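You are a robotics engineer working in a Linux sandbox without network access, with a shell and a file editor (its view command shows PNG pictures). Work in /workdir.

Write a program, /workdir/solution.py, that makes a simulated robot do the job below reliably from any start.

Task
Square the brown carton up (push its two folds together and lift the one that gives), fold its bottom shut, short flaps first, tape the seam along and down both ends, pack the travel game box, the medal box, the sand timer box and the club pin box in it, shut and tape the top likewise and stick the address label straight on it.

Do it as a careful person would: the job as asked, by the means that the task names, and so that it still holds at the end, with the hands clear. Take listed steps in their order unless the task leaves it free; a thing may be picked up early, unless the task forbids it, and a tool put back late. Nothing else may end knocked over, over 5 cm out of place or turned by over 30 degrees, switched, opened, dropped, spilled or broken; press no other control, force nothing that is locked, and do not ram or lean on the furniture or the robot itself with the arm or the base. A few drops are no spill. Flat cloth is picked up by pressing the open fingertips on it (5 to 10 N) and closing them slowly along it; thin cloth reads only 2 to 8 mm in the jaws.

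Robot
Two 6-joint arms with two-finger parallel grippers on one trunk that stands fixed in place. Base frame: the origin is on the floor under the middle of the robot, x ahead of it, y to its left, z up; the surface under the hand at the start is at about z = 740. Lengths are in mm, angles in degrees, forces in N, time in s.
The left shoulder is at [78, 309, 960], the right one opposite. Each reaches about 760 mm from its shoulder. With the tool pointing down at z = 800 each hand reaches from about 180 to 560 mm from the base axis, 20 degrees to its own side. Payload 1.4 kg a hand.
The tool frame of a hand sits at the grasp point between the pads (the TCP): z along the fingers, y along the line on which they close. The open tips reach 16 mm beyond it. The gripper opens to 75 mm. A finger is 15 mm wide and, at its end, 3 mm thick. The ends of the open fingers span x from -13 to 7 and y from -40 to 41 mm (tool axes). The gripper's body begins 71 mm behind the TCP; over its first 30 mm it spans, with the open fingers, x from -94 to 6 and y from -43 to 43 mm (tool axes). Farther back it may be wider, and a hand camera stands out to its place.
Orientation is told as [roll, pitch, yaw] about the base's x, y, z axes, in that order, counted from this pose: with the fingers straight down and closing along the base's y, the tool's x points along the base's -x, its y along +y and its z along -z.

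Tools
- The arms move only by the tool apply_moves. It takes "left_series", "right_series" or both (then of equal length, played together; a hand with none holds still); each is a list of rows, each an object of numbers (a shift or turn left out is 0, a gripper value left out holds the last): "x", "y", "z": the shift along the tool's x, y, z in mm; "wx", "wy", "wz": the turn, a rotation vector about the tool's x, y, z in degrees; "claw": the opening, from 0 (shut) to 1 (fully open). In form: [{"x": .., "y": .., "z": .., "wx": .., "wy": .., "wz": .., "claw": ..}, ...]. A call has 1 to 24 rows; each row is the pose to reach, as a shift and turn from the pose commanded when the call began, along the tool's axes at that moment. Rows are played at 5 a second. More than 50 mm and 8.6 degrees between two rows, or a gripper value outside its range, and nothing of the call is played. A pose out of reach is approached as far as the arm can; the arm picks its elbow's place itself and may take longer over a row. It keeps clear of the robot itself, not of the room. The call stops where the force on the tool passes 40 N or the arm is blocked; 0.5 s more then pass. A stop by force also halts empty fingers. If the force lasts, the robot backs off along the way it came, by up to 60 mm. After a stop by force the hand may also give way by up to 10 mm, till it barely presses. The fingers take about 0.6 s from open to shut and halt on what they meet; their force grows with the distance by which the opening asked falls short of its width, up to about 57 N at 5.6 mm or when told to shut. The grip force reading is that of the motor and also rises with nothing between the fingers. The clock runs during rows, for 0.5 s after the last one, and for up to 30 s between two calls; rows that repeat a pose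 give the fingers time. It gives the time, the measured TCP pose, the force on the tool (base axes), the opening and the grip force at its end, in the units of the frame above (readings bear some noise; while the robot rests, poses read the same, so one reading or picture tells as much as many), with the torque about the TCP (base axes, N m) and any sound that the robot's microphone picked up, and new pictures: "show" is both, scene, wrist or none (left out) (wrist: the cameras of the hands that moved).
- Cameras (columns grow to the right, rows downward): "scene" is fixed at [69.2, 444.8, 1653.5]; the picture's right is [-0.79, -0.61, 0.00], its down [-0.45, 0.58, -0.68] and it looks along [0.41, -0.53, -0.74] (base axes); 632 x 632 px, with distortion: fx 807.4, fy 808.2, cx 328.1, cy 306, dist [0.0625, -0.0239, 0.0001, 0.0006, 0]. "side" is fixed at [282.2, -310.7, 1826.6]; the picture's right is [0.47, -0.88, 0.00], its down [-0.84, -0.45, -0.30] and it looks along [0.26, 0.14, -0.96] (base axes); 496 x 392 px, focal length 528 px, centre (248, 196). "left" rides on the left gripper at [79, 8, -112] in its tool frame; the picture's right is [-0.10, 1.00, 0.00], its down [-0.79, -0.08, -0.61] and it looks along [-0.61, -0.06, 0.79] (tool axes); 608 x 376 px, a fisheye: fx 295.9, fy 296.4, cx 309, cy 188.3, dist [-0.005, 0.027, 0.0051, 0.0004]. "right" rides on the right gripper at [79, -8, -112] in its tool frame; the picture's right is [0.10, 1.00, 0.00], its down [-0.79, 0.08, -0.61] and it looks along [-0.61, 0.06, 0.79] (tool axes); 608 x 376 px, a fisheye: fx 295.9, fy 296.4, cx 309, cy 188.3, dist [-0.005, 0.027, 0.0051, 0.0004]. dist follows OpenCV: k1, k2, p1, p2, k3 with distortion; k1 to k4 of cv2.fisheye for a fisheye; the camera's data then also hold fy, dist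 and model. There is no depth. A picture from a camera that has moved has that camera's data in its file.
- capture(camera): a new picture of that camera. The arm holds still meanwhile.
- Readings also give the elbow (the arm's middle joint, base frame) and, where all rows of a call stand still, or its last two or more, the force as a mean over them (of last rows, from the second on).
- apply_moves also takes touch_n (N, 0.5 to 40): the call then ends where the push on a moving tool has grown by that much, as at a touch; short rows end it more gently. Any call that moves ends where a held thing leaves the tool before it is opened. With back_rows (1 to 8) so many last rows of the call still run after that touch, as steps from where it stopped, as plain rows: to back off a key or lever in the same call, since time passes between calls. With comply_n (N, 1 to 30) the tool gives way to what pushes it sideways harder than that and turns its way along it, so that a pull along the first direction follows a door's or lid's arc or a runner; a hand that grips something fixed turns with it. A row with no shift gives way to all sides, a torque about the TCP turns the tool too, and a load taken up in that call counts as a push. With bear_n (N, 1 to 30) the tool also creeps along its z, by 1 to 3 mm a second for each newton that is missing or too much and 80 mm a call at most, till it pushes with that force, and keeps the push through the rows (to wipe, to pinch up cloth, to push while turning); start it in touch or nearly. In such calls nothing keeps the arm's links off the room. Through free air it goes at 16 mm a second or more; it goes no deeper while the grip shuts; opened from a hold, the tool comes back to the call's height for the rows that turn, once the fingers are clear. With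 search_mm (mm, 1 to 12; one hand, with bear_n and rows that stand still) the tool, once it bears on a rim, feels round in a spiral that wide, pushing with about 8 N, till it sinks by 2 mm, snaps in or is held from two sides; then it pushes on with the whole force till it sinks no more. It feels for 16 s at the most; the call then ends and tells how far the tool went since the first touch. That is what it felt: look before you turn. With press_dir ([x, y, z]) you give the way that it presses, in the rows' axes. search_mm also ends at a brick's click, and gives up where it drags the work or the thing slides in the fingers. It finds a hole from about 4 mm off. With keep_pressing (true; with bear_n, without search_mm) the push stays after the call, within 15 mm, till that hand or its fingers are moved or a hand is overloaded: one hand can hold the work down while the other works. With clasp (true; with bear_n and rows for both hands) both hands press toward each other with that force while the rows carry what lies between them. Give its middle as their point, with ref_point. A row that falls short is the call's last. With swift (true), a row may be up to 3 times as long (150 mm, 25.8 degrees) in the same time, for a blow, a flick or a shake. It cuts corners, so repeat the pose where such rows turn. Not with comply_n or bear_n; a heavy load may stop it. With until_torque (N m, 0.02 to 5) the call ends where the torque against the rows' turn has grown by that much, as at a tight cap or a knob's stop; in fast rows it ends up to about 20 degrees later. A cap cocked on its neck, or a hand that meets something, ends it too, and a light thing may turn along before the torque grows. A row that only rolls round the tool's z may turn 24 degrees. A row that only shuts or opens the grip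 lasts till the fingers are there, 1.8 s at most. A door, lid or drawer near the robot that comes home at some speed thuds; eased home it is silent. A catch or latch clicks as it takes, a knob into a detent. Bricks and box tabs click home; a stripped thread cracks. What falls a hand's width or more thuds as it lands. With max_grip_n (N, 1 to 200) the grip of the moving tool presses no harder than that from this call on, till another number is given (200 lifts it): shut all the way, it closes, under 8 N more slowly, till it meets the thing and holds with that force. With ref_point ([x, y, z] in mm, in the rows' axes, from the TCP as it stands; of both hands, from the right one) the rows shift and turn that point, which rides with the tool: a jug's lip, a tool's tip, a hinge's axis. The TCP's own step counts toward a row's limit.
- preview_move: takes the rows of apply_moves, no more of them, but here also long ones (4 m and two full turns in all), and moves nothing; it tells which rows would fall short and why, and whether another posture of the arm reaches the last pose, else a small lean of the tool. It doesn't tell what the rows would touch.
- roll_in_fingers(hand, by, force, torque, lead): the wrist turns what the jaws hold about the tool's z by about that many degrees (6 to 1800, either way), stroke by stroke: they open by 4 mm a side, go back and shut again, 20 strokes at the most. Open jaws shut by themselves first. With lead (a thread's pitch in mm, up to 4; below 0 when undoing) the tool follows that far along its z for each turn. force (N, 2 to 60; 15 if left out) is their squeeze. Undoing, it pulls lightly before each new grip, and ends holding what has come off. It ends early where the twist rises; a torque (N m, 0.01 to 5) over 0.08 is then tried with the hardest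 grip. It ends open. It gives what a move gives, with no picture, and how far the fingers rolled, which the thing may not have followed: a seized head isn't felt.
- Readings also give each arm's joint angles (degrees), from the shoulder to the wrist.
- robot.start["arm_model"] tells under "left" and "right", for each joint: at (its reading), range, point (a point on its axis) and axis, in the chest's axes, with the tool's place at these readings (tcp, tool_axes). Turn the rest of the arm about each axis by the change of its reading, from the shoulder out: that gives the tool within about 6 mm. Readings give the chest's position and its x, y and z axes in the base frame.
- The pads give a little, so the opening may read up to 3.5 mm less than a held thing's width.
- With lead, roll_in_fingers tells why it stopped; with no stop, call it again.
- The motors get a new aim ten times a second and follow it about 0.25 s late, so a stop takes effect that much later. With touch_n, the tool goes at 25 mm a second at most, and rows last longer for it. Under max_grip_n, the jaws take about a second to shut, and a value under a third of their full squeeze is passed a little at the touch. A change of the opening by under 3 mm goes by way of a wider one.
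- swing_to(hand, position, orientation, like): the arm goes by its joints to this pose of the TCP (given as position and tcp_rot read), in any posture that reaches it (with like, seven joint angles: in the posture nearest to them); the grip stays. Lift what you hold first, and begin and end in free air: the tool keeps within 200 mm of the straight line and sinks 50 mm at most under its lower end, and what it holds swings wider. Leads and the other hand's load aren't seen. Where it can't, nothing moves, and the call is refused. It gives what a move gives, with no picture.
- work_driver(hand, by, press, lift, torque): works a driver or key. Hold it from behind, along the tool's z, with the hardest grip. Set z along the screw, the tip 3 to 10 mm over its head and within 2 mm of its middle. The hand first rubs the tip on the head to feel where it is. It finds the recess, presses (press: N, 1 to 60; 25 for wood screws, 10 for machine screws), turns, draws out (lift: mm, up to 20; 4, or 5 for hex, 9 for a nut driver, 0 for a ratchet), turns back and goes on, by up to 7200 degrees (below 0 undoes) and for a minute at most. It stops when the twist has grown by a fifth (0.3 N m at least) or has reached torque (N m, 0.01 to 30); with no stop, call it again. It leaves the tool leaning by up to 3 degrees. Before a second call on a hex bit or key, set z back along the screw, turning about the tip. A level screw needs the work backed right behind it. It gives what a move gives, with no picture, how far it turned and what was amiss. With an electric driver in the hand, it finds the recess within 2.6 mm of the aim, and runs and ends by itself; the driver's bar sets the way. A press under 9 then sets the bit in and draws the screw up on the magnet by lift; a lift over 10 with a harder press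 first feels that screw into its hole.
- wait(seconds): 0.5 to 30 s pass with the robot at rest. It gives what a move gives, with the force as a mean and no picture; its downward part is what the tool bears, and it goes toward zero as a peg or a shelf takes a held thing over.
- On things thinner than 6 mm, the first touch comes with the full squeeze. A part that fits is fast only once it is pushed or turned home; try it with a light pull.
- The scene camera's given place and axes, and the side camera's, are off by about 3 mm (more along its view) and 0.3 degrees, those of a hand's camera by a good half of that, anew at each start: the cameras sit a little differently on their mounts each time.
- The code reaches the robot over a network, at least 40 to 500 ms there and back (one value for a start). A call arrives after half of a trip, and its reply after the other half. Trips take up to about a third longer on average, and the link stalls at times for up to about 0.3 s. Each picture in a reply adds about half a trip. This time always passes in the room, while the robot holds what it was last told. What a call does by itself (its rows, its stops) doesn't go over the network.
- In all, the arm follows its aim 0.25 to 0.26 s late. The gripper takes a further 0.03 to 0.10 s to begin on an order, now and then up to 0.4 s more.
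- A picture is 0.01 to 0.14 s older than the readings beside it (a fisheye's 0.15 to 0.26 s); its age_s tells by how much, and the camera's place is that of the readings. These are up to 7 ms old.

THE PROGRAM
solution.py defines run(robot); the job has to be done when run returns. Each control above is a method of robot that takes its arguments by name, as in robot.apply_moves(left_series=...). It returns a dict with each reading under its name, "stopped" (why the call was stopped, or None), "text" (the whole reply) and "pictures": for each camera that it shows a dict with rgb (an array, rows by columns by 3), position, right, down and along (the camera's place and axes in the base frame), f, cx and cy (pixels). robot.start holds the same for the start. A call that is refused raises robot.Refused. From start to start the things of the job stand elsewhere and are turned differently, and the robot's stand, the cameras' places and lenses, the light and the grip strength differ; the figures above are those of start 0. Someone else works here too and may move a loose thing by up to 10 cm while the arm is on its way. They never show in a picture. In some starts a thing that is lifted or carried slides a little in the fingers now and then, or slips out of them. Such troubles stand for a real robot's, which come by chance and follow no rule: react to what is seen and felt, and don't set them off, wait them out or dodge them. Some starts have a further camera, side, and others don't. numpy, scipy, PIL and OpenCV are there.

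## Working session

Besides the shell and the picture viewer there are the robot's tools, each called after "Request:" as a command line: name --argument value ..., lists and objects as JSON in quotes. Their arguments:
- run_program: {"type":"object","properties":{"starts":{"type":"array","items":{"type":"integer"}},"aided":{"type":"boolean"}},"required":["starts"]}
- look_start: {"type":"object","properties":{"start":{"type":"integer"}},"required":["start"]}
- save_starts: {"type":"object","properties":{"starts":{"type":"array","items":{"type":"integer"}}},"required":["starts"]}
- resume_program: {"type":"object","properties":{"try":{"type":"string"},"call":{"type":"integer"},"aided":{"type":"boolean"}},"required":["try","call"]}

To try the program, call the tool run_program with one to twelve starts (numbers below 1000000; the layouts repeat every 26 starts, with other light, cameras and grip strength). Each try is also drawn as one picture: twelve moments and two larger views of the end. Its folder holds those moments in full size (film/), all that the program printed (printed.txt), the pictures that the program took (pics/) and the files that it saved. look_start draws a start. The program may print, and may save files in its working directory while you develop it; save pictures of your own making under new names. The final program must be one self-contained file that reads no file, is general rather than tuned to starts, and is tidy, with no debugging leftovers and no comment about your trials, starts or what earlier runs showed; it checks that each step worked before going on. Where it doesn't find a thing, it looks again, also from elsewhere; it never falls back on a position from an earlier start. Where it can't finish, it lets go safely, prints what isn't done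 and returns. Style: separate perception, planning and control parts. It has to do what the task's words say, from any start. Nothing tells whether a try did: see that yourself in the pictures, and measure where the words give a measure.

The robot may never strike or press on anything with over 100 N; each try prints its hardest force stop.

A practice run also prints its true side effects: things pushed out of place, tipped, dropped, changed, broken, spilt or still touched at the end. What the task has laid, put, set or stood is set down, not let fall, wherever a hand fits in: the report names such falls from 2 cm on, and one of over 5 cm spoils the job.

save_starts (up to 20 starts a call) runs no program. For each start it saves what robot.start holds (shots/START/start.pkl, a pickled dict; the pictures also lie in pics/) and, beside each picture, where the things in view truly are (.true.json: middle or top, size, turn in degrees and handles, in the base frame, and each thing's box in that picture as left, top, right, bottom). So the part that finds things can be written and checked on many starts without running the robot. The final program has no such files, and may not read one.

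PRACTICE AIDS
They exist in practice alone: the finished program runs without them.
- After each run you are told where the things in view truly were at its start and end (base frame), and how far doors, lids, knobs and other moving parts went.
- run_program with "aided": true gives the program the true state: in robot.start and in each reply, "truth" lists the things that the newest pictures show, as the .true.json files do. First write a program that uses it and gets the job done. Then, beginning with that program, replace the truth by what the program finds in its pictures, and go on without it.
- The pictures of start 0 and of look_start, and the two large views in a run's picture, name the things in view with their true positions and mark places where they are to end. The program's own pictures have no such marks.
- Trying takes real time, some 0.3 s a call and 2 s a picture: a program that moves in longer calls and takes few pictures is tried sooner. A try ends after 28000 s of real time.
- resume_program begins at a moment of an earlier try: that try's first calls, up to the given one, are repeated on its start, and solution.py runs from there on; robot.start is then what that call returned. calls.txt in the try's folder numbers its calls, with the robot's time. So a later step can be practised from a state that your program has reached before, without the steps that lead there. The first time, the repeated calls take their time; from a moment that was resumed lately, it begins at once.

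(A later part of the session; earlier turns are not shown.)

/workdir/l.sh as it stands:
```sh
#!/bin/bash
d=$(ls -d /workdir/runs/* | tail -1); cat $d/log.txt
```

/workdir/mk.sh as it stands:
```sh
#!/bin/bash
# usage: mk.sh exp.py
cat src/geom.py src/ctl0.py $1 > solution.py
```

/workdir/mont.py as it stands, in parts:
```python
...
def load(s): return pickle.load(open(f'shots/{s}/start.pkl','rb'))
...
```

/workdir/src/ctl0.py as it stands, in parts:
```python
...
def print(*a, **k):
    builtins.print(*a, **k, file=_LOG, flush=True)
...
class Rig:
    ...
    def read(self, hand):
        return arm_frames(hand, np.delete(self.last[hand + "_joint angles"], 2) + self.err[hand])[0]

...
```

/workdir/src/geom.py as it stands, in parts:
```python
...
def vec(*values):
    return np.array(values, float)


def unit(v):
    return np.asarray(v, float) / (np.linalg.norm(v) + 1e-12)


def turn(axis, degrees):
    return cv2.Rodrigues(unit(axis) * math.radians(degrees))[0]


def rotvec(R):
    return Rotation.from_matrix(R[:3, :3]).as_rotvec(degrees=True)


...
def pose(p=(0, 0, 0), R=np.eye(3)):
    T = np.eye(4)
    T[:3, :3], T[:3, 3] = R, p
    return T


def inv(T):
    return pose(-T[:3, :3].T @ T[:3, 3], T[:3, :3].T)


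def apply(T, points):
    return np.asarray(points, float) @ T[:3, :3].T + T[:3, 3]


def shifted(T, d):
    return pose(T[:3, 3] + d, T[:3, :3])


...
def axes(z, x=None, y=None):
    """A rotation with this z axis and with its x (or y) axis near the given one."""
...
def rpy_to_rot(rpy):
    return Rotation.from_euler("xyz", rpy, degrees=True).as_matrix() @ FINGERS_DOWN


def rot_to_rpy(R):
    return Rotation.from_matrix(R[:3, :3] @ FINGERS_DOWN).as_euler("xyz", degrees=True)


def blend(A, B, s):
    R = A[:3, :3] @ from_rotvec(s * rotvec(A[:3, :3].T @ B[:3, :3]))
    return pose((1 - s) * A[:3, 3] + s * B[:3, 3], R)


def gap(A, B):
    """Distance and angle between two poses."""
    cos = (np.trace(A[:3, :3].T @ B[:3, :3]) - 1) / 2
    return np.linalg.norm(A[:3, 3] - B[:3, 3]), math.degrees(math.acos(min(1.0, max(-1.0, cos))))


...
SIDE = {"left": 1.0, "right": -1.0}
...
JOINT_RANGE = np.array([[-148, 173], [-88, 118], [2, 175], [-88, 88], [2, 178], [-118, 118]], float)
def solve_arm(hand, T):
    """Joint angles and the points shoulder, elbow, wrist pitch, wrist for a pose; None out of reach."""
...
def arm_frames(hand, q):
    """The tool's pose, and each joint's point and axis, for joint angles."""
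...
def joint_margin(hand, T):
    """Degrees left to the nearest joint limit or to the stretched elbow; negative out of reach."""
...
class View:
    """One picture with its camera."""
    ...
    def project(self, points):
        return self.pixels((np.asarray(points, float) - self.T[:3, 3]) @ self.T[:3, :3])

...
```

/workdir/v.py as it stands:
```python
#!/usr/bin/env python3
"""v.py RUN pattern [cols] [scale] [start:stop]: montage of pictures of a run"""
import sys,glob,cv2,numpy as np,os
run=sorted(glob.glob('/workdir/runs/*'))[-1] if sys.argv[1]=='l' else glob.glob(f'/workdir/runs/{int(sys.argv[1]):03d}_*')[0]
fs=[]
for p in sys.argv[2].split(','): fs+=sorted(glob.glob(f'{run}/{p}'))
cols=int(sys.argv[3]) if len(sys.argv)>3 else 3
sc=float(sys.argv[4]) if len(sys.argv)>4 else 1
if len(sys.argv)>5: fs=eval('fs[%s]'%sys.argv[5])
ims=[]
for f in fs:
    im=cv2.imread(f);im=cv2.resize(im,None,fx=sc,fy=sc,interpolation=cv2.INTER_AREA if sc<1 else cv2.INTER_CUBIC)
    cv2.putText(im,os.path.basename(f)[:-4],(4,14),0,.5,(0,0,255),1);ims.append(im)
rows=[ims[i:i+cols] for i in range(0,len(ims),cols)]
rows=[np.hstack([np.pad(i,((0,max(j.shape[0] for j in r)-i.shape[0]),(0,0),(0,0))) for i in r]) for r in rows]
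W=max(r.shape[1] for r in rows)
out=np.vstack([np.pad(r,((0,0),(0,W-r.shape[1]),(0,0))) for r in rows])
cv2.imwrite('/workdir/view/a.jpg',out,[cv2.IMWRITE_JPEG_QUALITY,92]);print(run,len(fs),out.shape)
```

```bash
cd /workdir; cat > t5.py <<'E'
exec(open('src/geom.py').read())
import pickle,glob
np.set_printoptions(precision=2,suppress=True,linewidth=170)
D={'left':[],'right':[]}
for f in glob.glob('runs/01[1-3]_*/states.pkl'):
    S=pickle.load(open(f,'rb'))
    for n,(cmd,aim,last) in S.items():
        for h in D:
            q=np.delete(last[h+'_joint angles'],2);qc=solve_arm(h,cmd[h])[0]
            T,p,a=arm_frames(h,q);F=np.array(last[h+'_wrist_force']);M=np.array(last[h+'_torque'])
            tau=np.array([np.cross(T[:3,3]-p[i],F)@a[i]/1000+M@a[i] for i in range(6)])
            D[h].append(np.concatenate([q-qc,tau]))
for h in D:
    A=np.unique(np.array(D[h]),axis=0)
    for j in range(6):
        k=np.polyfit(A[:,j],A[:,6+j],1);r=A[:,6+j]-np.polyval(k,A[:,j])
        print(h,j,'Nm/rad',k[0]*57.3,'off',k[1],'res',r.std(),'range',A[:,j].min(),A[:,j].max())
print(A[-25:])
E
python3 t5.py
```

```text
left 0 Nm/rad 77.54579972094447 off -0.024811646772376437 res 0.4646022200420766 range -3.9959675610315486 0.20513377500279262
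left 1 Nm/rad 60.930474670797174 off 0.01968459083179315 res 0.49668301357419753 range -3.3222636951827624 0.43756871456172064
left 2 Nm/rad 57.29825538114473 off 0.12265916002319079 res 0.650750989505692 range -0.6832573767497081 1.6558333184539151
left 3 Nm/rad 9.311658769294237 off 0.07124310510452697 res 0.3345588854088031 range -1.0337313417482619 10.692010199949749
left 4 Nm/rad -1.3797482090981898 off -0.0977915198564702 res 0.20270496610470787 range -1.2848769701021894 1.7606149540412872
left 5 Nm/rad 6.926551305527928 off -0.010352795047837232 res 0.0556925901269104 range -2.721910973233804 0.5530568853753834
right 0 Nm/rad 80.54164358459936 off 0.19371341707001097 res 0.39123013729820477 range -5.506915857431313 0.22887299449006804
right 1 Nm/rad 75.89733700356335 off -0.05218574105642363 res 0.6446593948532517 range -2.438469104935063 0.3186714875255632
right 2 Nm/rad 87.83317199801867 off -0.023074093949812552 res 0.8884947643666782 range -4.162775937932068 0.6342582215855543
right 3 Nm/rad 10.91194179052037 off 0.01590030055127588 res 0.6880713365959898 range -14.64062469960038 0.24034015588500068
right 4 Nm/rad 10.707829615219733 off -0.007563768377832871 res 0.16208574795152716 range -0.32255954969041056 11.198476025426302
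right 5 Nm/rad 10.651381090065806 off 0.0031182558150895153 res 0.07948788978352024 range -4.4158014611792815 0.4284127096800674
[[-1.89 -0.36 -1.01 -2.4   5.08 -1.79 -2.33 -1.22 -1.86 -0.92  1.   -0.36]
 [-1.88 -0.85 -1.06 -7.44  7.57 -1.97 -2.7  -1.07 -2.14 -1.42  1.22 -0.46]
 [-1.79  0.09 -0.81 -3.24  5.18 -1.79 -2.49 -0.22 -1.29 -0.93  1.18 -0.4 ]
 [-1.72 -0.31 -0.76 -3.61  4.65 -1.4  -2.28 -0.35 -0.9  -0.57  0.99 -0.23]
 [-1.57 -0.34 -0.51 -1.    1.58 -0.63 -1.65 -0.52 -1.24 -0.63  0.36 -0.15]
 [-1.25 -0.35 -0.65 -0.67  1.4  -0.87 -1.49 -0.91 -1.32 -0.68  0.5  -0.2 ]
 [-1.13 -0.2  -0.5  -1.12  2.64 -0.79 -1.69 -0.86 -1.26 -0.61  0.71 -0.26]
 [-0.95 -0.22 -0.61 -1.23  2.4  -0.79 -1.49 -1.   -1.68 -0.92  0.49 -0.2 ]
 [-0.94 -0.01 -0.28 -3.57  3.18 -0.57 -0.56  0.19  0.17 -0.04  0.42 -0.12]
 [-0.59 -0.09 -0.37  0.1   0.11 -0.13 -0.06  0.15  0.99  0.84 -0.04  0.11]
 [-0.59  0.32 -0.11 -2.34  2.5  -0.48 -0.2   0.91  1.48  0.77  0.46 -0.05]
 [-0.49 -0.   -0.41 -0.3   0.74 -0.39 -0.45 -0.65 -0.82 -0.38  0.21 -0.11]
 [-0.4   0.22 -0.27 -0.81  1.07 -0.06  0.39  0.26  1.19  0.74  0.18 -0.06]
 [-0.23  0.32 -0.09  0.07  0.38 -0.39 -0.82 -0.35 -2.06 -1.67  0.3  -0.2 ]
 [-0.18 -0.   -0.13  0.24 -0.32 -0.14 -0.37 -0.51 -0.64 -0.3   0.16 -0.07]
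 [-0.01 -0.46  0.13  0.06 -0.29  0.33  0.09 -0.38 -0.27  0.   -0.16  0.06]
 [ 0.01 -0.03  0.08 -0.55  1.41 -0.15  0.35  0.11  0.29  0.16  0.08  0.04]
 [ 0.01 -0.03  0.28 -0.55  1.91 -0.15  1.18  0.79  2.17  1.42  0.17  0.16]
 [ 0.01 -0.55  0.1   0.15  0.04 -0.08 -0.11 -0.54 -0.63 -0.24 -0.04 -0.01]
 [ 0.09 -0.24 -0.26  0.13 -0.29  0.43 -0.35 -0.69 -1.3  -0.78 -0.04 -0.04]
 [ 0.11 -0.45  0.3  -0.45  0.34  0.12  0.42  0.52  1.28  0.86 -0.04  0.07]
 [ 0.12 -0.4   0.37 -0.16  0.78  0.26  0.45  1.2   1.13  0.31 -0.11  0.1 ]
 [ 0.12 -0.46  0.63 -0.76 -0.07  0.11  0.1   0.03  0.23  0.16  0.    0.  ]
 [ 0.12 -0.46  0.63 -0.76 -0.07  0.11  0.46  0.09  0.42  0.33 -0.15  0.09]
 [ 0.23 -0.33 -0.14  0.06 -0.01  0.16 -0.04 -0.51 -0.81 -0.37 -0.08  0.07]]
```

```bash
cd /workdir; cat > src/ctl0.py <<'E'

import builtins, pickle, os, glob
_LOG = open("log.txt", "a")
def print(*a, **k):
    builtins.print(*a, **k, file=_LOG, flush=True)
HANDS = ("left", "right")
np.set_printoptions(precision=1, suppress=True, linewidth=170)
ERR19 = {"right": vec(0.44,0.12,-0.07,0.35,0.53,-4.3), "left": vec(-0.53,1.08,-0.66,2.42,0.95,-3.65)}
TIP = vec(0, 0, 16)
STIFFNESS = vec(80, 80, 80, 10, 10, 10) * 1000 * math.pi / 180   # N mm per degree

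def levers(hand, q, point):
    T, p, a = arm_frames(hand, q)
    return np.cross(a, apply(T, point) - p)

class Aim:
    def __init__(self, T, force=(0, 0, 0), point=TIP):
        self.T, self.force, self.point = T, vec(*force), vec(*point)
    def toward(self, o, s):
        return Aim(blend(self.T, o.T, s), self.force + s * (o.force - self.force), self.point + s * (o.point - self.point))
def as_aim(a): return a if isinstance(a, Aim) else Aim(a)

class Rig:
    def __init__(self, robot, err=ERR19, state=None):
        self.robot = robot
        self.err = err
        self.last = robot.start
        self.n = 0
        self.states = {}
        self.load = {h: None for h in HANDS}
        if state:
            run, n = state
            S = pickle.load(open(glob.glob(f"/workdir/runs/{run:03d}_*")[0] + "/states.pkl", "rb"))
            self.states = {k: v for k, v in S.items() if k <= n}
            self.cmd, aim, self.last = (dict(d) for d in S[max(self.states)])
            self.aim = {h: Aim(*a) for h, a in aim.items()}
            self.n = n
        else:
            self.cmd = {h: self.nominal(h) for h in HANDS}
            self.aim = {h: Aim(self.read(h)) for h in HANDS}

    def keep(self):
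        self.n += 1
        self.states[self.n] = (dict(self.cmd), {h: (a.T, a.force, a.point) for h, a in self.aim.items()}, {k: v for k, v in self.last.items() if k != "pictures"})
        pickle.dump(self.states, open("states.pkl", "wb"))

    def nominal(self, hand):
        return pose(self.last[hand + "_position"], rpy_to_rot(self.last[hand + "_tcp_rot"]))

    def q(self, hand):
        return np.delete(self.last[hand + "_joint angles"], 2)

    def read(self, hand):
        return arm_frames(hand, self.q(hand) + self.err[hand])[0]

    def command(self, hand, aim):
        T = aim.T
        s = solve_arm(hand, T)
        if s is None: raise RuntimeError(f"out of reach {hand} {T[:3,3]} {rot_to_rpy(T)}")
        q = s[0] - self.err[hand] + levers(hand, s[0], aim.point) @ aim.force / STIFFNESS
        if self.load[hand] is not None:
            q = q + levers(hand, s[0], self.load[hand][1]) @ (Z * self.load[hand][0]) / STIFFNESS
        if np.any(q < JOINT_RANGE[:,0]+.5) or np.any(q > JOINT_RANGE[:,1]-.5) or q[2] < 16: raise RuntimeError(f"limit {hand} {T[:3,3]} {rot_to_rpy(T)} {q}")
        return arm_frames(hand, q)[0]

    def force(self, hand):
        q = self.q(hand)
        tau = (solve_arm(hand, self.cmd[hand])[0] - q) * STIFFNESS
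        if self.load[hand] is not None: tau = tau - levers(hand, q, self.load[hand][1]) @ (Z * self.load[hand][0])
        w = 1 / vec(600, 600, 600, 100, 100, 100)
        return np.linalg.lstsq(levers(hand, q, self.aim[hand].point) * w[:, None], tau * w, rcond=None)[0]

    def rows(self, hand, poses, claw):
        B = inv(self.cmd[hand])
        out = []
        for i, T in enumerate(poses):
            D = B @ T
            row = dict(zip(("x", "y", "z", "wx", "wy", "wz"), map(float, [*D[:3, 3], *rotvec(D)])))
            if claw is not None:
                row["claw"] = float(claw)
            out.append(row)
        return out

    def play(self, paths, claw=None, **options):
        claw = claw or {}
        n = max(len(p) for p in paths.values())
        paths = {h: list(p) + [p[-1]] * (n - len(p)) for h, p in paths.items()}
        cmds = {h: [self.command(h, T) for T in p] for h, p in paths.items()}
        for i in range(0, n, 24):
            args = {h + "_series": self.rows(h, c[i:i + 24], claw.get(h)) for h, c in cmds.items()}
            self.last = self.robot.apply_moves(**args, **options)
            extra = [l for l in self.last["text"].split("\n") if not l.startswith(("time", "left_", "right_", "chest", "left joints", "right joints"))]
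            if extra: print("  TEXT", extra)
            for h in paths:
                self.aim[h], self.cmd[h] = paths[h][:i + 24][-1], cmds[h][:i + 24][-1]
            bad = self.last["stopped"] or "out of reach" in self.last["text"]
            if bad:
                print("STOP", self.last["stopped"])
                for h in paths:
                    self.aim[h], self.cmd[h] = Aim(self.read(h)), self.nominal(h)
            self.keep()
            if bad: return False
        return True

    def go(self, left=None, right=None, step=40, spin=7.5, claw=None, hold=0, **options):
        goals = {h: [as_aim(a) for a in (g if isinstance(g, list) else [g])] for h, g in (("left", left), ("right", right)) if g is not None}
        paths = {h: [] for h in goals}
        at = {h: self.aim[h] for h in goals}
        for k in range(max(len(g) for g in goals.values())):
            to = {h: g[min(k, len(g) - 1)] for h, g in goals.items()}
            gaps = np.array([gap(self.command(h, at[h]), self.command(h, to[h])) for h in goals] + [gap(at[h].T, to[h].T) for h in goals])
            n = max(1, math.ceil((gaps / [step, spin]).max()))
            for h in goals:
                paths[h] += [at[h].toward(to[h], (i + 1) / n) for i in range(n)]
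            at = to
        for h in paths:
            paths[h] += [paths[h][-1]] * hold
        return self.play(paths, claw, **options)

    def joints(self, left=None, right=None, claw=None, hold=0):
        paths = {}
        for h, T in (("left", left), ("right", right)):
            if T is None: continue
            a, b = solve_arm(h, self.aim[h].T)[0], solve_arm(h, T)[0]
            for n in range(1, 200):
                p = [arm_frames(h, a + (b - a) * i / n)[0] for i in range(n + 1)]
                if all(gap(A, B)[0] < 42 and gap(A, B)[1] < 7.8 for A, B in zip(p, p[1:])): break
            paths[h] = [Aim(T) for T in p[1:] + [p[-1]] * hold]
        return self.play(paths, claw)

    def grip(self, hand, claw, **options):
        return self.play({hand: [self.aim[hand]] * 4}, {hand: claw}, **options)

    def wait(self, s):
        self.last = self.robot.wait(seconds=s); self.keep()

    def look(self, camera, keys=None):
        r = self.robot.capture(camera=camera)
        self.keep()
        self.seen = r
        v = View(r["pictures"][camera], camera)
        if camera in HANDS: v.T = self.read(camera) @ inv(self.nominal(camera)) @ v.T
        pickle.dump((v.T, {h: self.read(h) for h in HANDS}, r["pictures"][camera], r.get("truth")), open(f"v{self.n:03d}_{camera}.pkl", "wb"))
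        if keys: show_truth(r, keys, self.n)
        return v

    def tell(self, tag="", hands=HANDS):
        for h in hands:
            T, A = self.read(h), self.aim[h]
            print(f"[{self.n}] {tag} {h[0]} pt", apply(T, A.point), "err", apply(T, A.point) - apply(A.T, A.point), rotvec(T[:3,:3] @ A.T[:3,:3].T), "F", self.force(h),
                  "w", self.last[h + "_width"])

CAMERA_IN_TOOL = {h: pose([79, 8 * s, -112], axes([-0.6087, -0.061 * s, 0.791], x=[-0.098 * s, 0.995, 0])) for h, s in SIDE.items()}
HAND_POINTS = np.array([[0,40,16],[0,-40,16],[-94,43,-71],[-94,-43,-71],[6,43,-71],[6,-43,-71],[95,0,-112],[-44,0,-200]],float)
def viewpoint(hand, eye, target, floor=810, prefer=None):
    best=None
    for off in ([0,-10],[0,-18],[15,-15],[-15,-15],[30,-20],[-30,-20]):
      for a in range(0,360,10):
        R = axes(vec(*target)-vec(*eye), x=[0.01,1,0]) @ turn(Z,a) @ turn(Y,off[0]) @ turn(X,off[1])
        T = pose(eye,R) @ inv(CAMERA_IN_TOOL[hand])
        m = joint_margin(hand,T)
        low = apply(T,HAND_POINTS)[:,2].min()
        s = min(m,15)-max(0,floor-low)*2-np.hypot(*off)*0.1
        if prefer is not None: s-=gap(T,prefer)[1]*0.02
        if best is None or s>best[0]: best=(s,T)
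    return best

def truth(r):
    return {t['name'].replace('brown carton','c').strip():t for t in (r.get('truth') or [])}
def show_truth(r, keys=None, n=""):
    T=truth(r); out=[]
    for k,t in sorted(T.items()):
        if keys and k!='c' and not any(j in k for j in keys): continue
        if 'now' in t: out.append(f"{k[2:].replace(' flap','')}={t['now']:.1f}")
        elif 'inside' not in k: out.append(f"{k}@{[int(v) for v in t['centre']]} yaw {t['yaw']:.0f} tilt {t['tilt']} z{[int(v) for v in t['foot_top_z']]}")
    print(f'  [{n}] T:', '; '.join(out))

def tip_pose(p, z, x=None, y=None, point=TIP):
    R = axes(z, x=x, y=y)
    return pose(vec(*p) - R @ point, R)
def tip(p, z, x=None, y=None, point=TIP, force=(0,0,0)):
    return Aim(tip_pose(p, z, x, y, point), force, point)
sin = lambda a: math.sin(math.radians(a))
cos = lambda a: math.cos(math.radians(a))
E
cat > exp/e5.py <<'E'
def run(robot):
    g = Rig(robot)
    cx, ya, yb = 385, -75, -295
    Z_ = lambda s,t: vec(0.1,-s*sin(t),-cos(t))
    L = lambda y,z,f=(0,0,0): tip([cx,y,z], Z_(1,33), x=[-1,0,0], point=vec(0,0,16), force=f)
    R = lambda y,z,t,f=(0,0,0): tip([cx,y,z], Z_(-1,t), x=[-1,0,0], point=vec(0,5,9), force=f)
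    K=["right wall","left wall"]
    g.go(left=[L(-62,900),L(-62,770)], right=[R(-380,860,5),R(-456,800,5),R(-456,770,5)], claw={"left":0,"right":0})
    g.go(left=L(-64,741), right=R(-456,751,5), hold=2,step=10); g.tell()
    g.go(left=L(-72,741,(0,-2,-3)), right=R(-445,751,5,(0,3,0)), step=4); g.tell("in")
    def at(th,f,down=0):
        C=vec(0,yb-150*cos(th),743.5+150*sin(th)); d=unit(vec(0,ya,743.5)-C); a=math.degrees(math.asin(-d[2]))
        P=C-d*3.5*(th>10)+Z*2.5*(th<=10)
        return L(-72,741,-d*f*[1,1,0]-Z*3), R(P[1],P[2],min(5,12-a),d*f-Z*down)
    for ths,fs in (([2],[12]),([5],[12]),([5],[18]),([8],[22]),([12,20],[20,16]),([30,40,50],[12,9,7]),([60,70,80,90],[6,5,5,5])):
        w=[at(t,f,1.0*(t>25)) for t,f in zip(ths,fs)]
        g.go(left=[a for a,b in w],right=[b for a,b in w],step=8); g.tell(f"{ths[-1]} {fs[-1]}"); g.look("side",K)
    g.go(left=L(-20,800))
    w=[at(t,4,3) for t in (100,110)]
    g.go(right=[b for a,b in w],step=8); g.tell(); g.look("side",K)
    g.go(right=R(-300,920,-10),step=8); g.look("side",K)
    g.wait(10); g.look("side",K)
E
./mk.sh exp/e5.py
```

```text
(no output)
```

Request:
run_program --starts '[19]' --aided true

```text
start 19: the program ran to its end; ended at 46 s after 24 calls; force stops 0; side effects: none; picture: runs/014_start19/film.png
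truly, at the start (base frame, mm): brown carton middle [385.0, -185.0, 742.0], turned -90.0 degrees; travel game box middle [277.0, 9.0, 757.0], turned -129.0 degrees; brown carton inside top [340.0, -185.0, 818.0], turned -90.0 degrees; medal box middle [562.0, -93.0, 753.0], turned -63.0 degrees; sand timer box middle [274.0, 145.0, 757.0], turned 165.0 degrees; club pin box middle [452.0, 147.0, 752.0], turned -104.0 degrees; address label middle [526.0, 70.0, 815.0], turned -90.0 degrees; brown carton left bottom flap middle [300.0, -150.0, 748.0], turned to 0.0 degrees (shut 90.0, open 0.0); brown carton front bottom flap middle [296.0, -185.0, 742.0], turned to 0.0 degrees (shut 90.0, open 0.0); brown carton left wall middle [385.0, -150.0, 748.0], turned to 2.0 degrees (shut 90.0, open 0.0); label feeder middle [561.0, 70.0, 777.0], turned -90.0 degrees; brown carton left top flap middle [470.0, -150.0, 748.0], turned to 0.0 degrees (shut 90.0, open 0.0); brown carton back bottom flap middle [296.0, -335.0, 751.0], turned to 0.0 degrees (shut 90.0, open 0.0); brown carton front top flap middle [474.0, -185.0, 742.0], turned to 0.0 degrees (shut 90.0, open 0.0); brown carton back wall middle [385.0, -335.0, 751.0], turned to 178.0 degrees (shut 90.0, open 0.0); brown carton right bottom flap middle [300.0, -370.0, 744.0], turned to -0.0 degrees (shut 90.0, open 0.0)
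truly, at the end (base frame, mm): brown carton middle [395.0, -145.0, 742.0], turned -90.0 degrees; travel game box middle [275.0, 11.0, 757.0], turned -131.0 degrees; brown carton inside top [350.0, -144.0, 818.0], turned -90.0 degrees; medal box middle [562.0, -93.0, 753.0], turned -63.0 degrees; sand timer box middle [274.0, 145.0, 757.0], turned 165.0 degrees; club pin box middle [452.0, 147.0, 752.0], turned -104.0 degrees; address label middle [526.0, 70.0, 815.0], turned -90.0 degrees; brown carton left wall middle [395.0, -79.0, 804.0], turned to 52.4 degrees (shut 90.0, open 0.0); brown carton back wall middle [394.0, -236.0, 864.0], turned to 127.6 degrees (shut 90.0, open 0.0); brown carton left bottom flap middle [310.0, -79.0, 804.0], turned to 0.6 degrees (shut 90.0, open 0.0); brown carton left top flap middle [480.0, -79.0, 804.0], turned to 0.0 degrees (shut 90.0, open 0.0); brown carton back bottom flap middle [305.0, -235.0, 864.0], turned to 0.0 degrees (shut 90.0, open 0.0); brown carton right wall middle [394.0, -302.0, 802.0], turned to 52.4 degrees (shut 90.0, open 0.0); brown carton back top flap middle [483.0, -237.0, 864.0], turned to 0.0 degrees (shut 90.0, open 0.0); brown carton right bottom flap middle [309.0, -301.0, 802.0], turned to -0.0 degrees (shut 90.0, open 0.0); brown carton right top flap middle [478.0, -302.0, 802.0], turned to -0.0 degrees (shut 90.0, open 0.0)
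truly, parts that move: brown carton left bottom flap turns from 90 (shut) to 0 (open) degrees: 0 at the start, 0 to 0.6 on the way, 0.6 at the end; brown carton front bottom flap turns from 90 (shut) to 0 (open) degrees: 0 at the start, 0 to 0 on the way, 0 at the end; brown carton left wall turns from 90 (shut) to 0 (open) degrees: 2 at the start, 2 to 111.2 on the way, 52.4 at the end; brown carton left top flap turns from 90 (shut) to 0 (open) degrees: 0 at the start, 0 to 0 on the way, 0 at the end; brown carton back bottom flap turns from 90 (shut) to 0 (open) degrees: 0 at the start, 0 to 0 on the way, 0 at the end; brown carton front top flap turns from 90 (shut) to 0 (open) degrees: 0 at the start, 0 to 0 on the way, 0 at the end; brown carton back wall turns from 90 (shut) to 0 (open) degrees: 178 at the start, 68.8 to 178 on the way, 127.6 at the end; brown carton right bottom flap turns from 90 (shut) to 0 (open) degrees: -0 at the start, -0 to -0 on the way, -0 at the end
```

```bash
cd /workdir; ./l.sh; ./v.py l 'pics/*side.png' 3 0.9 '-6:'
```

```text
[2]  l pt [385.  -62.3 741.9] err [-0.   1.7  0.9] [0.3 0.1 0.1] F [ 0.1 -1.  -0.8] w 0.0
[2]  r pt [ 385.5 -457.1  753.5] err [ 0.5 -1.1  2.5] [-0.6 -0.  -0.2] F [ 0.2  0.4 -1.3] w 0.0
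[3] in l pt [381.7 -68.3 738.2] err [-3.3  3.7 -2.8] [ 0.7  0.4 -0. ] F [ 0.1 -2.5 -2.8] w 0.0
[3] in r pt [ 381.7 -440.9  750.7] err [-3.3  4.1 -0.3] [ 1.6  0.5 -0.2] F [ 0.2  1.9 -0.2] w 0.0
[4] 2 12 l pt [382.2 -72.1 740.9] err [-2.8 -0.1 -0.1] [ 0.1  0.1 -0.6] F [  0.1 -12.5  -2.7] w 0.0
[4] 2 12 r pt [ 380.6 -436.8  750.6] err [-4.4  8.1 -0.6] [2.  0.8 0.1] F [ 0.2 10.6 -0.1] w 0.0
  [5] T: c@[386, -181, 742] yaw -90 tilt 0 z[740, 743]; left wall=2.0; right wall=2.0
[6] 5 12 l pt [382.2 -71.1 740. ] err [-2.8  0.9 -1. ] [ 0.2  0.3 -0.4] F [  0.2 -12.5  -2.7] w 0.0
[6] 5 12 r pt [ 380.2 -437.   756.3] err [-4.8  7.4 -2.8] [1.8 0.8 0.1] F [ 0.1 10.6  1. ] w 0.0
  [7] T: c@[386, -181, 743] yaw -90 tilt 1 z[740, 747]; left wall=2.0; right wall=2.0
[8] 5 18 l pt [382.4 -73.5 741.4] err [-2.6 -1.5  0.4] [-0.1 -0.1 -0.6] F [ -0.1 -18.1  -2.3] w 0.0
[8] 5 18 r pt [ 380.6 -435.2  758.6] err [-4.4  9.3 -0.5] [2.1 0.8 0.3] F [ 0.2 16.5 -0.6] w 0.0
  [9] T: c@[386, -181, 744] yaw -90 tilt 1 z[740, 748]; left wall=2.0; right wall=2.0
[10] 8 22 l pt [383.4 -74.5 742.2] err [-1.6 -2.5  1.2] [-0.3 -0.3 -0.7] F [ -0.2 -22.   -2.1] w 0.0
[10] 8 22 r pt [ 380.1 -433.5  764.5] err [-4.9 10.  -2.3] [2.3 0.9 0.3] F [ 0.1 20.3 -0.1] w 0.0
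  [11] T: c@[386, -181, 742] yaw -90 tilt 0 z[740, 743]; left wall=7.4; right wall=7.4
[12] 20 16 l pt [383.6 -74.2 741.1] err [-1.4 -2.2  0.1] [-0.5 -0.2 -0.7] F [ -0.1 -15.5  -2.1] w 0.0
[12] 20 16 r pt [ 381.7 -431.5  791. ] err [-3.3  7.9 -4.3] [2.  0.7 0.2] F [-0.  14.3 -0.1] w 0.0
  [13] T: c@[387, -183, 742] yaw -90 tilt 0 z[740, 743]; left wall=17.8; right wall=17.8
[14] 50 7 l pt [382.9 -72.2 739.3] err [-2.1 -0.2 -1.7] [-0.1  0.3 -0.2] F [ 0.1 -6.2 -2.3] w 0.0
[14] 50 7 r pt [ 386.5 -392.6  856.1] err [ 1.5  2.1 -3.5] [ 0.6 -0.2  0.5] F [-0.4  6.4 -1.4] w 0.0
  [15] T: c@[388, -183, 742] yaw -89 tilt 0 z[740, 744]; left wall=47.9; right wall=47.9
[16] 90 5 l pt [383.2 -71.  738.9] err [-1.8  1.  -2.1] [ 0.1  0.4 -0.1] F [ 0.2 -4.1 -2.5] w 0.0
[16] 90 5 r pt [ 385.3 -288.8  895.3] err [ 0.3  9.1 -0.2] [ 2.3 -0.3  0.2] F [ 0.3  1.9 -4.7] w 0.0
  [17] T: c@[388, -184, 743] yaw -89 tilt 1 z[740, 746]; left wall=92.1; right wall=92.1
[19]  l pt [385.9 -20.5 797.2] err [ 0.9 -0.5 -2.8] [0.  0.1 0.2] F [-0.2  1.   1.2] w 0.0
[19]  r pt [ 384.5 -235.3  877.9] err [-0.5 11.1 -8.8] [ 3.4  0.1 -0.7] F [ 0.3  1.2 -2.5] w 0.0
  [20] T: c@[389, -176, 742] yaw -90 tilt 0 z[740, 743]; left wall=111.2; right wall=111.2
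  [22] T: c@[395, -145, 742] yaw -90 tilt 0 z[740, 743]; left wall=52.4; right wall=52.4
  [24] T: c@[395, -145, 742] yaw -90 tilt 0 z[740, 743]; left wall=52.4; right wall=52.4
/workdir/runs/014_start19 6 (706, 1338, 3)
```

View /workdir/view/a.jpg

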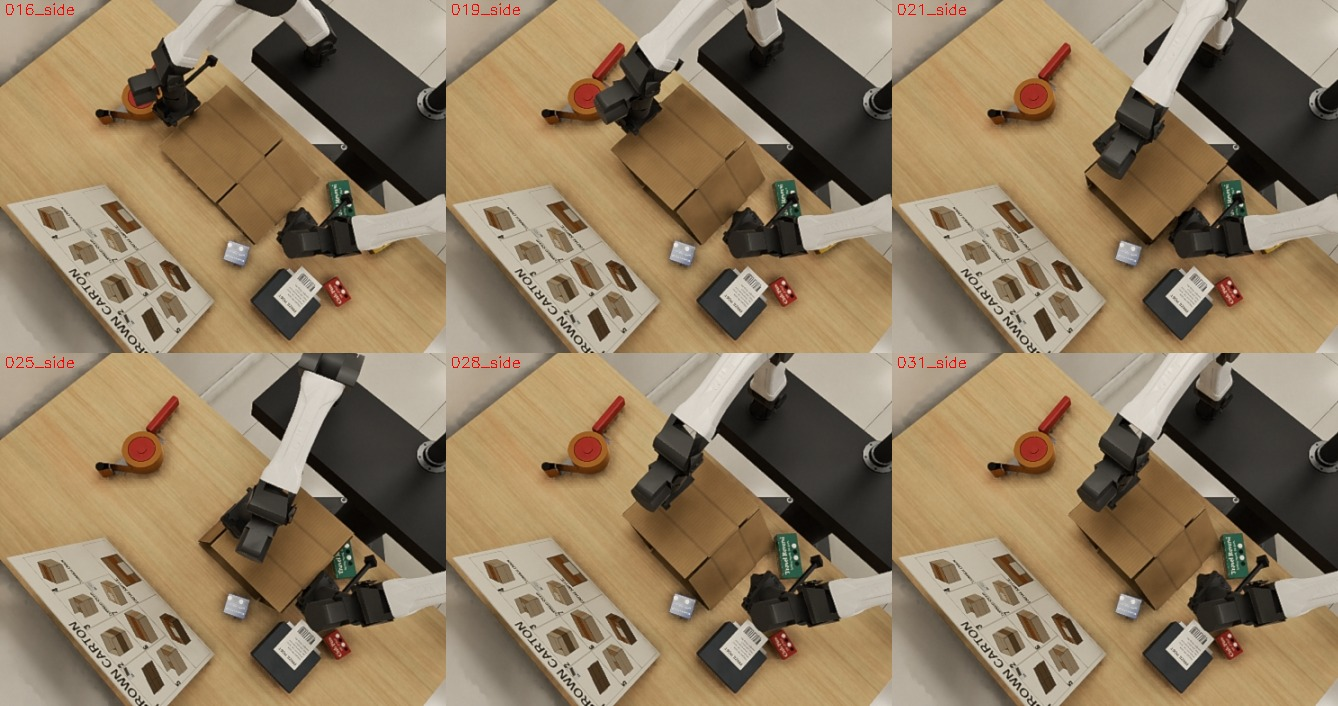

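```bash
cd /workdir; cat > exp/e6.py <<'E'
def run(robot):
    g = Rig(robot, state=(14,17))
    cx, ya, yb = 385, -75, -295
    Z_ = lambda s,t: vec(0.1,-s*sin(t),-cos(t))
    K=["right wall","left wall"]
    R = lambda y,z,t,f=(0,0,0): tip([cx,y,z], Z_(-1,t), x=[-1,0,0], point=vec(0,5,9), force=f)
    def at(th,f,down=0):
        C=vec(0,yb-150*cos(th),743.5+150*sin(th)); d=unit(vec(0,ya,743.5)-C); a=math.degrees(math.asin(-d[2]))
        P=C-d*3.5
        return R(P[1],P[2],max(-25,min(5,12-a)),d*f-Z*down)
    g.go(left=[shifted(g.aim["left"].T,[0,20,60]),tip_pose([330,200,950],-Z,x=-X)])
    def back(a):
        for t in range(a-10,40,-10):
            g.go(right=at(t,0.5,0.5),step=5)
            if t<=100: g.tell(t,["right"]); g.look("side",K)
            if t<=100 and truth(g.seen)["c left wall"]["now"]>t+6: return t
        return t
    t=back(90)
    for top,hold in ((110,0),(110,25),(135,0)):
        print("TOP",top,hold)
        g.go(right=[at(a,3,2) for a in range(t+10,top+1,5)],step=8); g.tell("top",["right"]); g.look("side",K)
        if hold: g.wait(hold); g.tell("held",["right"])
        t=back(top//10*10)
E
./mk.sh exp/e6.py
```

```text
(no output)
```

Request:
resume_program --try "014_start19" --call 17 --aided true

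```text
start 19: the program crashed; ended at 37 s after 7 calls; force stops 0; side effects: none; picture: runs/015_start19/film.png
truly, at the start (base frame, mm): brown carton middle [385.0, -185.0, 742.0], turned -90.0 degrees; travel game box middle [277.0, 9.0, 757.0], turned -129.0 degrees; brown carton inside top [340.0, -185.0, 818.0], turned -90.0 degrees; medal box middle [562.0, -93.0, 753.0], turned -63.0 degrees; sand timer box middle [274.0, 145.0, 757.0], turned 165.0 degrees; club pin box middle [452.0, 147.0, 752.0], turned -104.0 degrees; address label middle [526.0, 70.0, 815.0], turned -90.0 degrees; brown carton left bottom flap middle [300.0, -150.0, 748.0], turned to 0.0 degrees (shut 90.0, open 0.0); brown carton front bottom flap middle [296.0, -185.0, 742.0], turned to 0.0 degrees (shut 90.0, open 0.0); brown carton left wall middle [385.0, -150.0, 748.0], turned to 2.0 degrees (shut 90.0, open 0.0); label feeder middle [561.0, 70.0, 777.0], turned -90.0 degrees; brown carton left top flap middle [470.0, -150.0, 748.0], turned to 0.0 degrees (shut 90.0, open 0.0); brown carton back bottom flap middle [296.0, -335.0, 751.0], turned to 0.0 degrees (shut 90.0, open 0.0); brown carton front top flap middle [474.0, -185.0, 742.0], turned to 0.0 degrees (shut 90.0, open 0.0); brown carton back wall middle [385.0, -335.0, 751.0], turned to 178.0 degrees (shut 90.0, open 0.0); brown carton right bottom flap middle [300.0, -370.0, 744.0], turned to -0.0 degrees (shut 90.0, open 0.0)
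truly, at the end (base frame, mm): brown carton middle [390.0, -153.0, 742.0], turned -90.0 degrees; travel game box middle [276.0, 10.0, 757.0], turned -130.0 degrees; brown carton inside top [345.0, -154.0, 818.0], turned -90.0 degrees; medal box middle [562.0, -93.0, 753.0], turned -63.0 degrees; sand timer box middle [274.0, 145.0, 757.0], turned 165.0 degrees; club pin box middle [452.0, 147.0, 752.0], turned -104.0 degrees; address label middle [526.0, 70.0, 815.0], turned -90.0 degrees; brown carton right wall middle [390.0, -323.0, 790.0], turned to 39.4 degrees (shut 90.0, open 0.0); brown carton back wall middle [390.0, -269.0, 841.0], turned to 140.6 degrees (shut 90.0, open 0.0); brown carton right bottom flap middle [305.0, -323.0, 790.0], turned to -0.0 degrees (shut 90.0, open 0.0); brown carton back bottom flap middle [301.0, -269.0, 841.0], turned to 0.0 degrees (shut 90.0, open 0.0); brown carton right top flap middle [475.0, -322.0, 790.0], turned to -0.0 degrees (shut 90.0, open 0.0); brown carton back top flap middle [479.0, -269.0, 841.0], turned to 0.0 degrees (shut 90.0, open 0.0); red tape gun middle [414.0, -586.0, 769.0], turned 10.0 degrees; brown carton front bottom flap middle [301.0, -154.0, 742.0], turned to 0.1 degrees (shut 90.0, open 0.0); brown carton front top flap middle [478.0, -153.0, 742.0], turned to 0.0 degrees (shut 90.0, open 0.0)
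truly, parts that move: brown carton left bottom flap turns from 90 (shut) to 0 (open) degrees: 0 at the start, 0 to 0 on the way, 0 at the end; brown carton front bottom flap turns from 90 (shut) to 0 (open) degrees: 0 at the start, 0 to 0.1 on the way, 0.1 at the end; brown carton left wall turns from 90 (shut) to 0 (open) degrees: 2 at the start, 2 to 92.1 on the way, 39.4 at the end; brown carton left top flap turns from 90 (shut) to 0 (open) degrees: 0 at the start, 0 to 0 on the way, 0 at the end; brown carton back bottom flap turns from 90 (shut) to 0 (open) degrees: 0 at the start, 0 to 0 on the way, 0 at the end; brown carton front top flap turns from 90 (shut) to 0 (open) degrees: 0 at the start, 0 to 0 on the way, 0 at the end; brown carton back wall turns from 90 (shut) to 0 (open) degrees: 178 at the start, 87.9 to 178 on the way, 140.6 at the end; brown carton right bottom flap turns from 90 (shut) to 0 (open) degrees: -0 at the start, -0 to -0 on the way, -0 at the end
Traceback (most recent call last):
  File "solution.py", line 436, in run
    t=back(90)
  File "solution.py", line 434, in back
    if t<=100 and truth(g.seen)["c left wall"]["now"]>t+6: return t
                  ~~~~~~~~~~~~~^^^^^^^^^^^^^^^
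KeyError: 'c left wall'
```

```bash
cd /workdir; ./l.sh
```

```text
[19] 80 r pt [ 384.8 -321.6  891.2] err [-0.2  2.5 -1.8] [-0.1  0.4  0.1] F [ 0.1  0.4 -0.2] w 0.0
  [20] T: c@[390, -153, 742] yaw -90 tilt 0 z[740, 743]; left wall=39.4; right wall=39.4
[21] 70 r pt [ 384.3 -346.8  884.7] err [-0.7  2.6 -1.3] [ 0.4  0.4 -0.2] F [ 0.2  0.  -0.4] w 0.0
  [22] T: c@[390, -153, 742] yaw -90 tilt 0 z[740, 743]; left wall=39.4; right wall=39.4
[23] 60 r pt [ 385.1 -370.2  876.1] err [0.1 3.  1.3] [ 0.2 -0.  -0.1] F [ 0.1 -0.1 -1.7] w 0.0
  [24] T: c@[390, -153, 742] yaw -90 tilt 0 z[740, 743]; right wall=39.4
```

```bash
cd /workdir
ls runs/005_start19/pics | head -40; ./v.py 5 'pics/*right.png' 2 1.1
```

```text
000_left.json
000_left.png
000_right.json
000_right.png
000_scene.json
000_scene.png
000_side.json
000_side.png
004_right.json
004_right.png
006_right.json
006_right.png
009_right.json
009_right.png
011_right.json
011_right.png
015_right.json
015_right.png
/workdir/runs/005_start19 6 (1242, 1338, 3)
```

View /workdir/view/a.jpg

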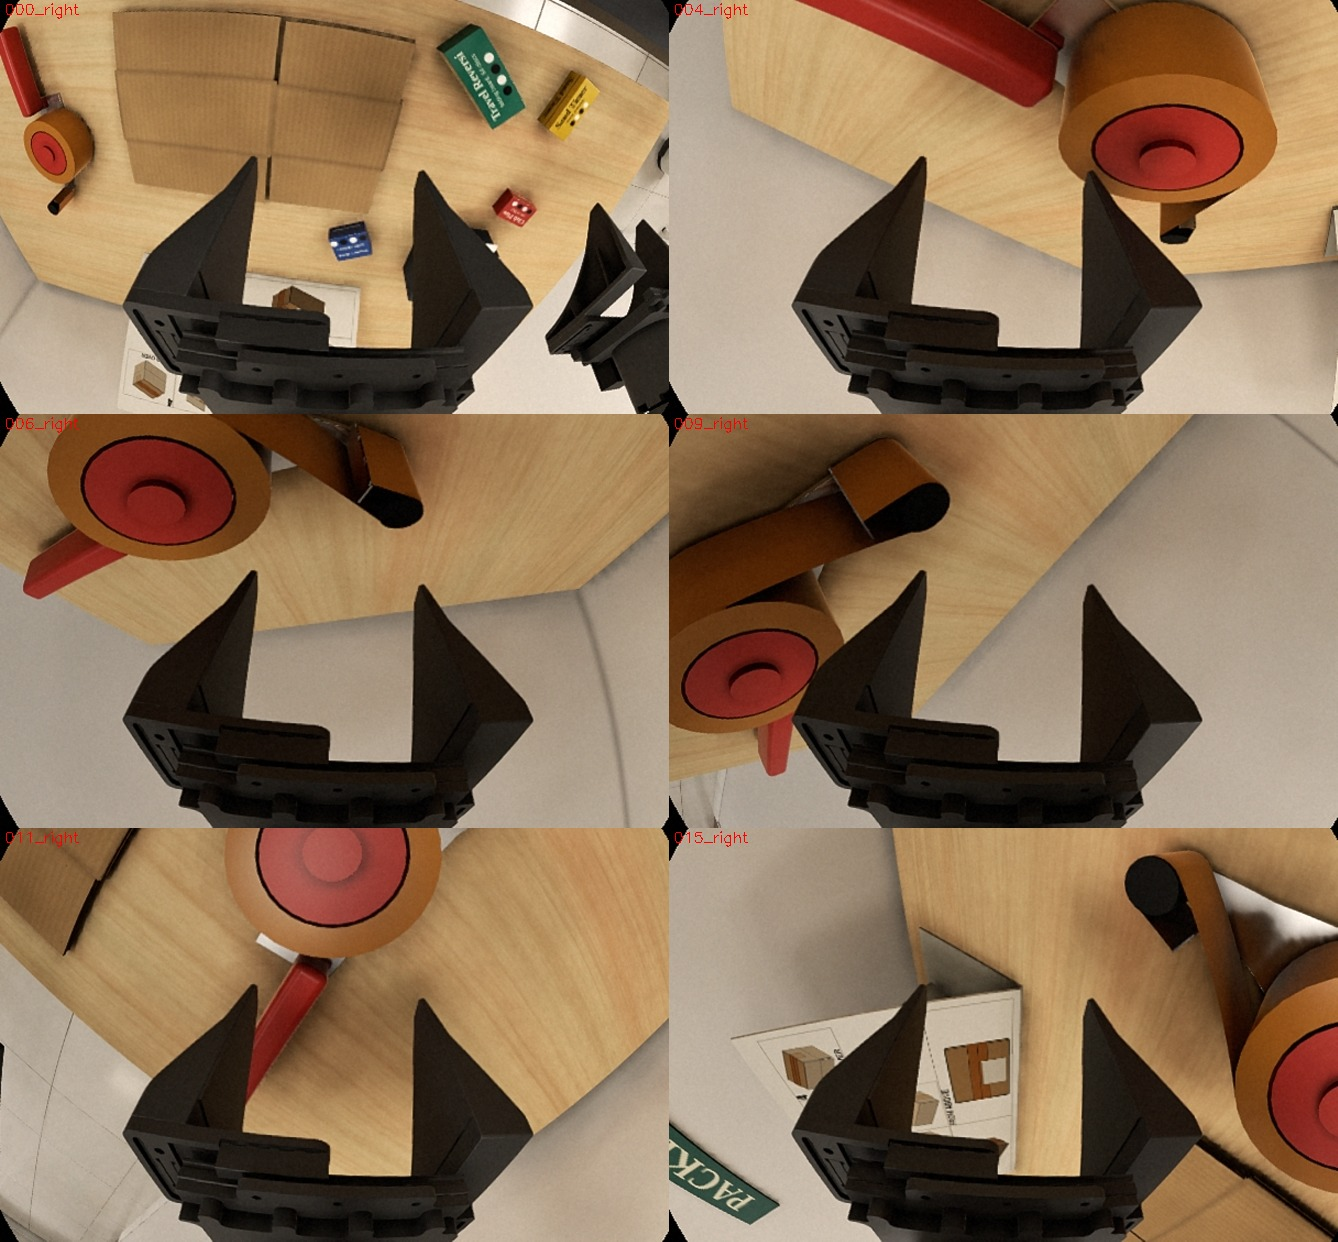

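```bash
cd /workdir; cat > util.py <<'E'
import sys,os,json,glob,pickle
_s=open('/workdir/src/ctl0.py').read().replace('_LOG = open("log.txt", "a")','_LOG = sys.stdout')
exec(open('/workdir/src/geom.py').read()+_s+open('/workdir/src/edge0.py').read())
def loadpic(f):
    d=json.load(open(f[:-4]+'.json'));d['rgb']=cv2.imread(f)[:,:,::-1].copy();return d
def trueview(f,err=ERR19):
    v=View(loadpic(f));h=f[:-4].split('_')[-1]
    if h in HANDS:
        T=v.T@inv(CAMERA_IN_TOOL[h]);q=solve_arm(h,T)[0]
        v.T=arm_frames(h,q+err[h])[0]@CAMERA_IN_TOOL[h]
    return v
def ortho(v,F,xr,yr,s=3,grid=10):
    xs=np.arange(xr[0],xr[1],1/s);ys=np.arange(yr[1],yr[0],-1/s)
    P=np.stack([*np.meshgrid(xs,ys),np.zeros((len(ys),len(xs)))],-1)
    uv=v.project(apply(F,P)).astype(np.float32)
    im=cv2.remap(v.rgb[:,:,::-1].copy(),uv[...,0],uv[...,1],cv2.INTER_CUBIC)
    im=(255*(im/255.)**0.7).astype(np.uint8)
    for x in range(int(np.ceil(xr[0]/grid))*grid,xr[1],grid):
        for y in range(int(np.ceil(yr[0]/grid))*grid,yr[1],grid):
            cv2.circle(im,(int((x-xr[0])*s),int((yr[1]-y)*s)),2 if x%50==0 and y%50==0 else 1,(255,0,0),-1)
        if x%50==0: cv2.putText(im,str(x),(int((x-xr[0])*s),12),0,.4,(255,0,0))
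    for y in range(int(np.ceil(yr[0]/50))*50,yr[1],50): cv2.putText(im,str(y),(0,int((yr[1]-y)*s)),0,.4,(255,0,0))
    return im
def show(ims,cols=2):
    rows=[ims[i:i+cols] for i in range(0,len(ims),cols)]
    rows=[np.hstack([np.pad(i,((0,max(j.shape[0] for j in r)-i.shape[0]),(0,0),(0,0))) for i in r]) for r in rows]
    W=max(r.shape[1] for r in rows)
    cv2.imwrite('/workdir/view/a.jpg',np.vstack([np.pad(r,((0,0),(0,W-r.shape[1]),(0,0))) for r in rows]),[cv2.IMWRITE_JPEG_QUALITY,92])
E
cat > t6.py <<'E'
from util import *
G=lambda z: pose([414,-586,z],turn(Z,10))
P='runs/005_start19/pics/%03d_right.png'
for n in (4,6,9,11,15): print(n,apply(inv(G(740)),trueview(P%n).position))
show([ortho(trueview(P%15),G(794),(-10,170),(-70,70),3.5),ortho(trueview(P%6),G(794),(-10,170),(-70,70),3.5),ortho(trueview(P%9),G(794),(-10,170),(-70,70),3.5),ortho(trueview(P%11),G(794),(-110,70),(-70,70),3.5),ortho(trueview(P%4),G(785),(-170,10),(-70,70),3.5),ortho(trueview(P%11),G(785),(-170,10),(-70,70),3.5)])
E
python3 t6.py; grep -h -A12 '"red tape gun"' shots/19/pics/000_right.true.json | tr -d ' \n' | cut -c1-400; python3 -c "
import json
for t in json.load(open('shots/19/pics/000_right.true.json'))['things']:
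    if 'gun' in t['name']: print(t)"
```

```text
4 [-80.4  77.7 143.9]
6 [132.   86.4 160.3]
9 [189.2  39.6 156.7]
11 [ 30.7  -0.4 221.3]
15 [ 87.6 -78.6 182.6]
```

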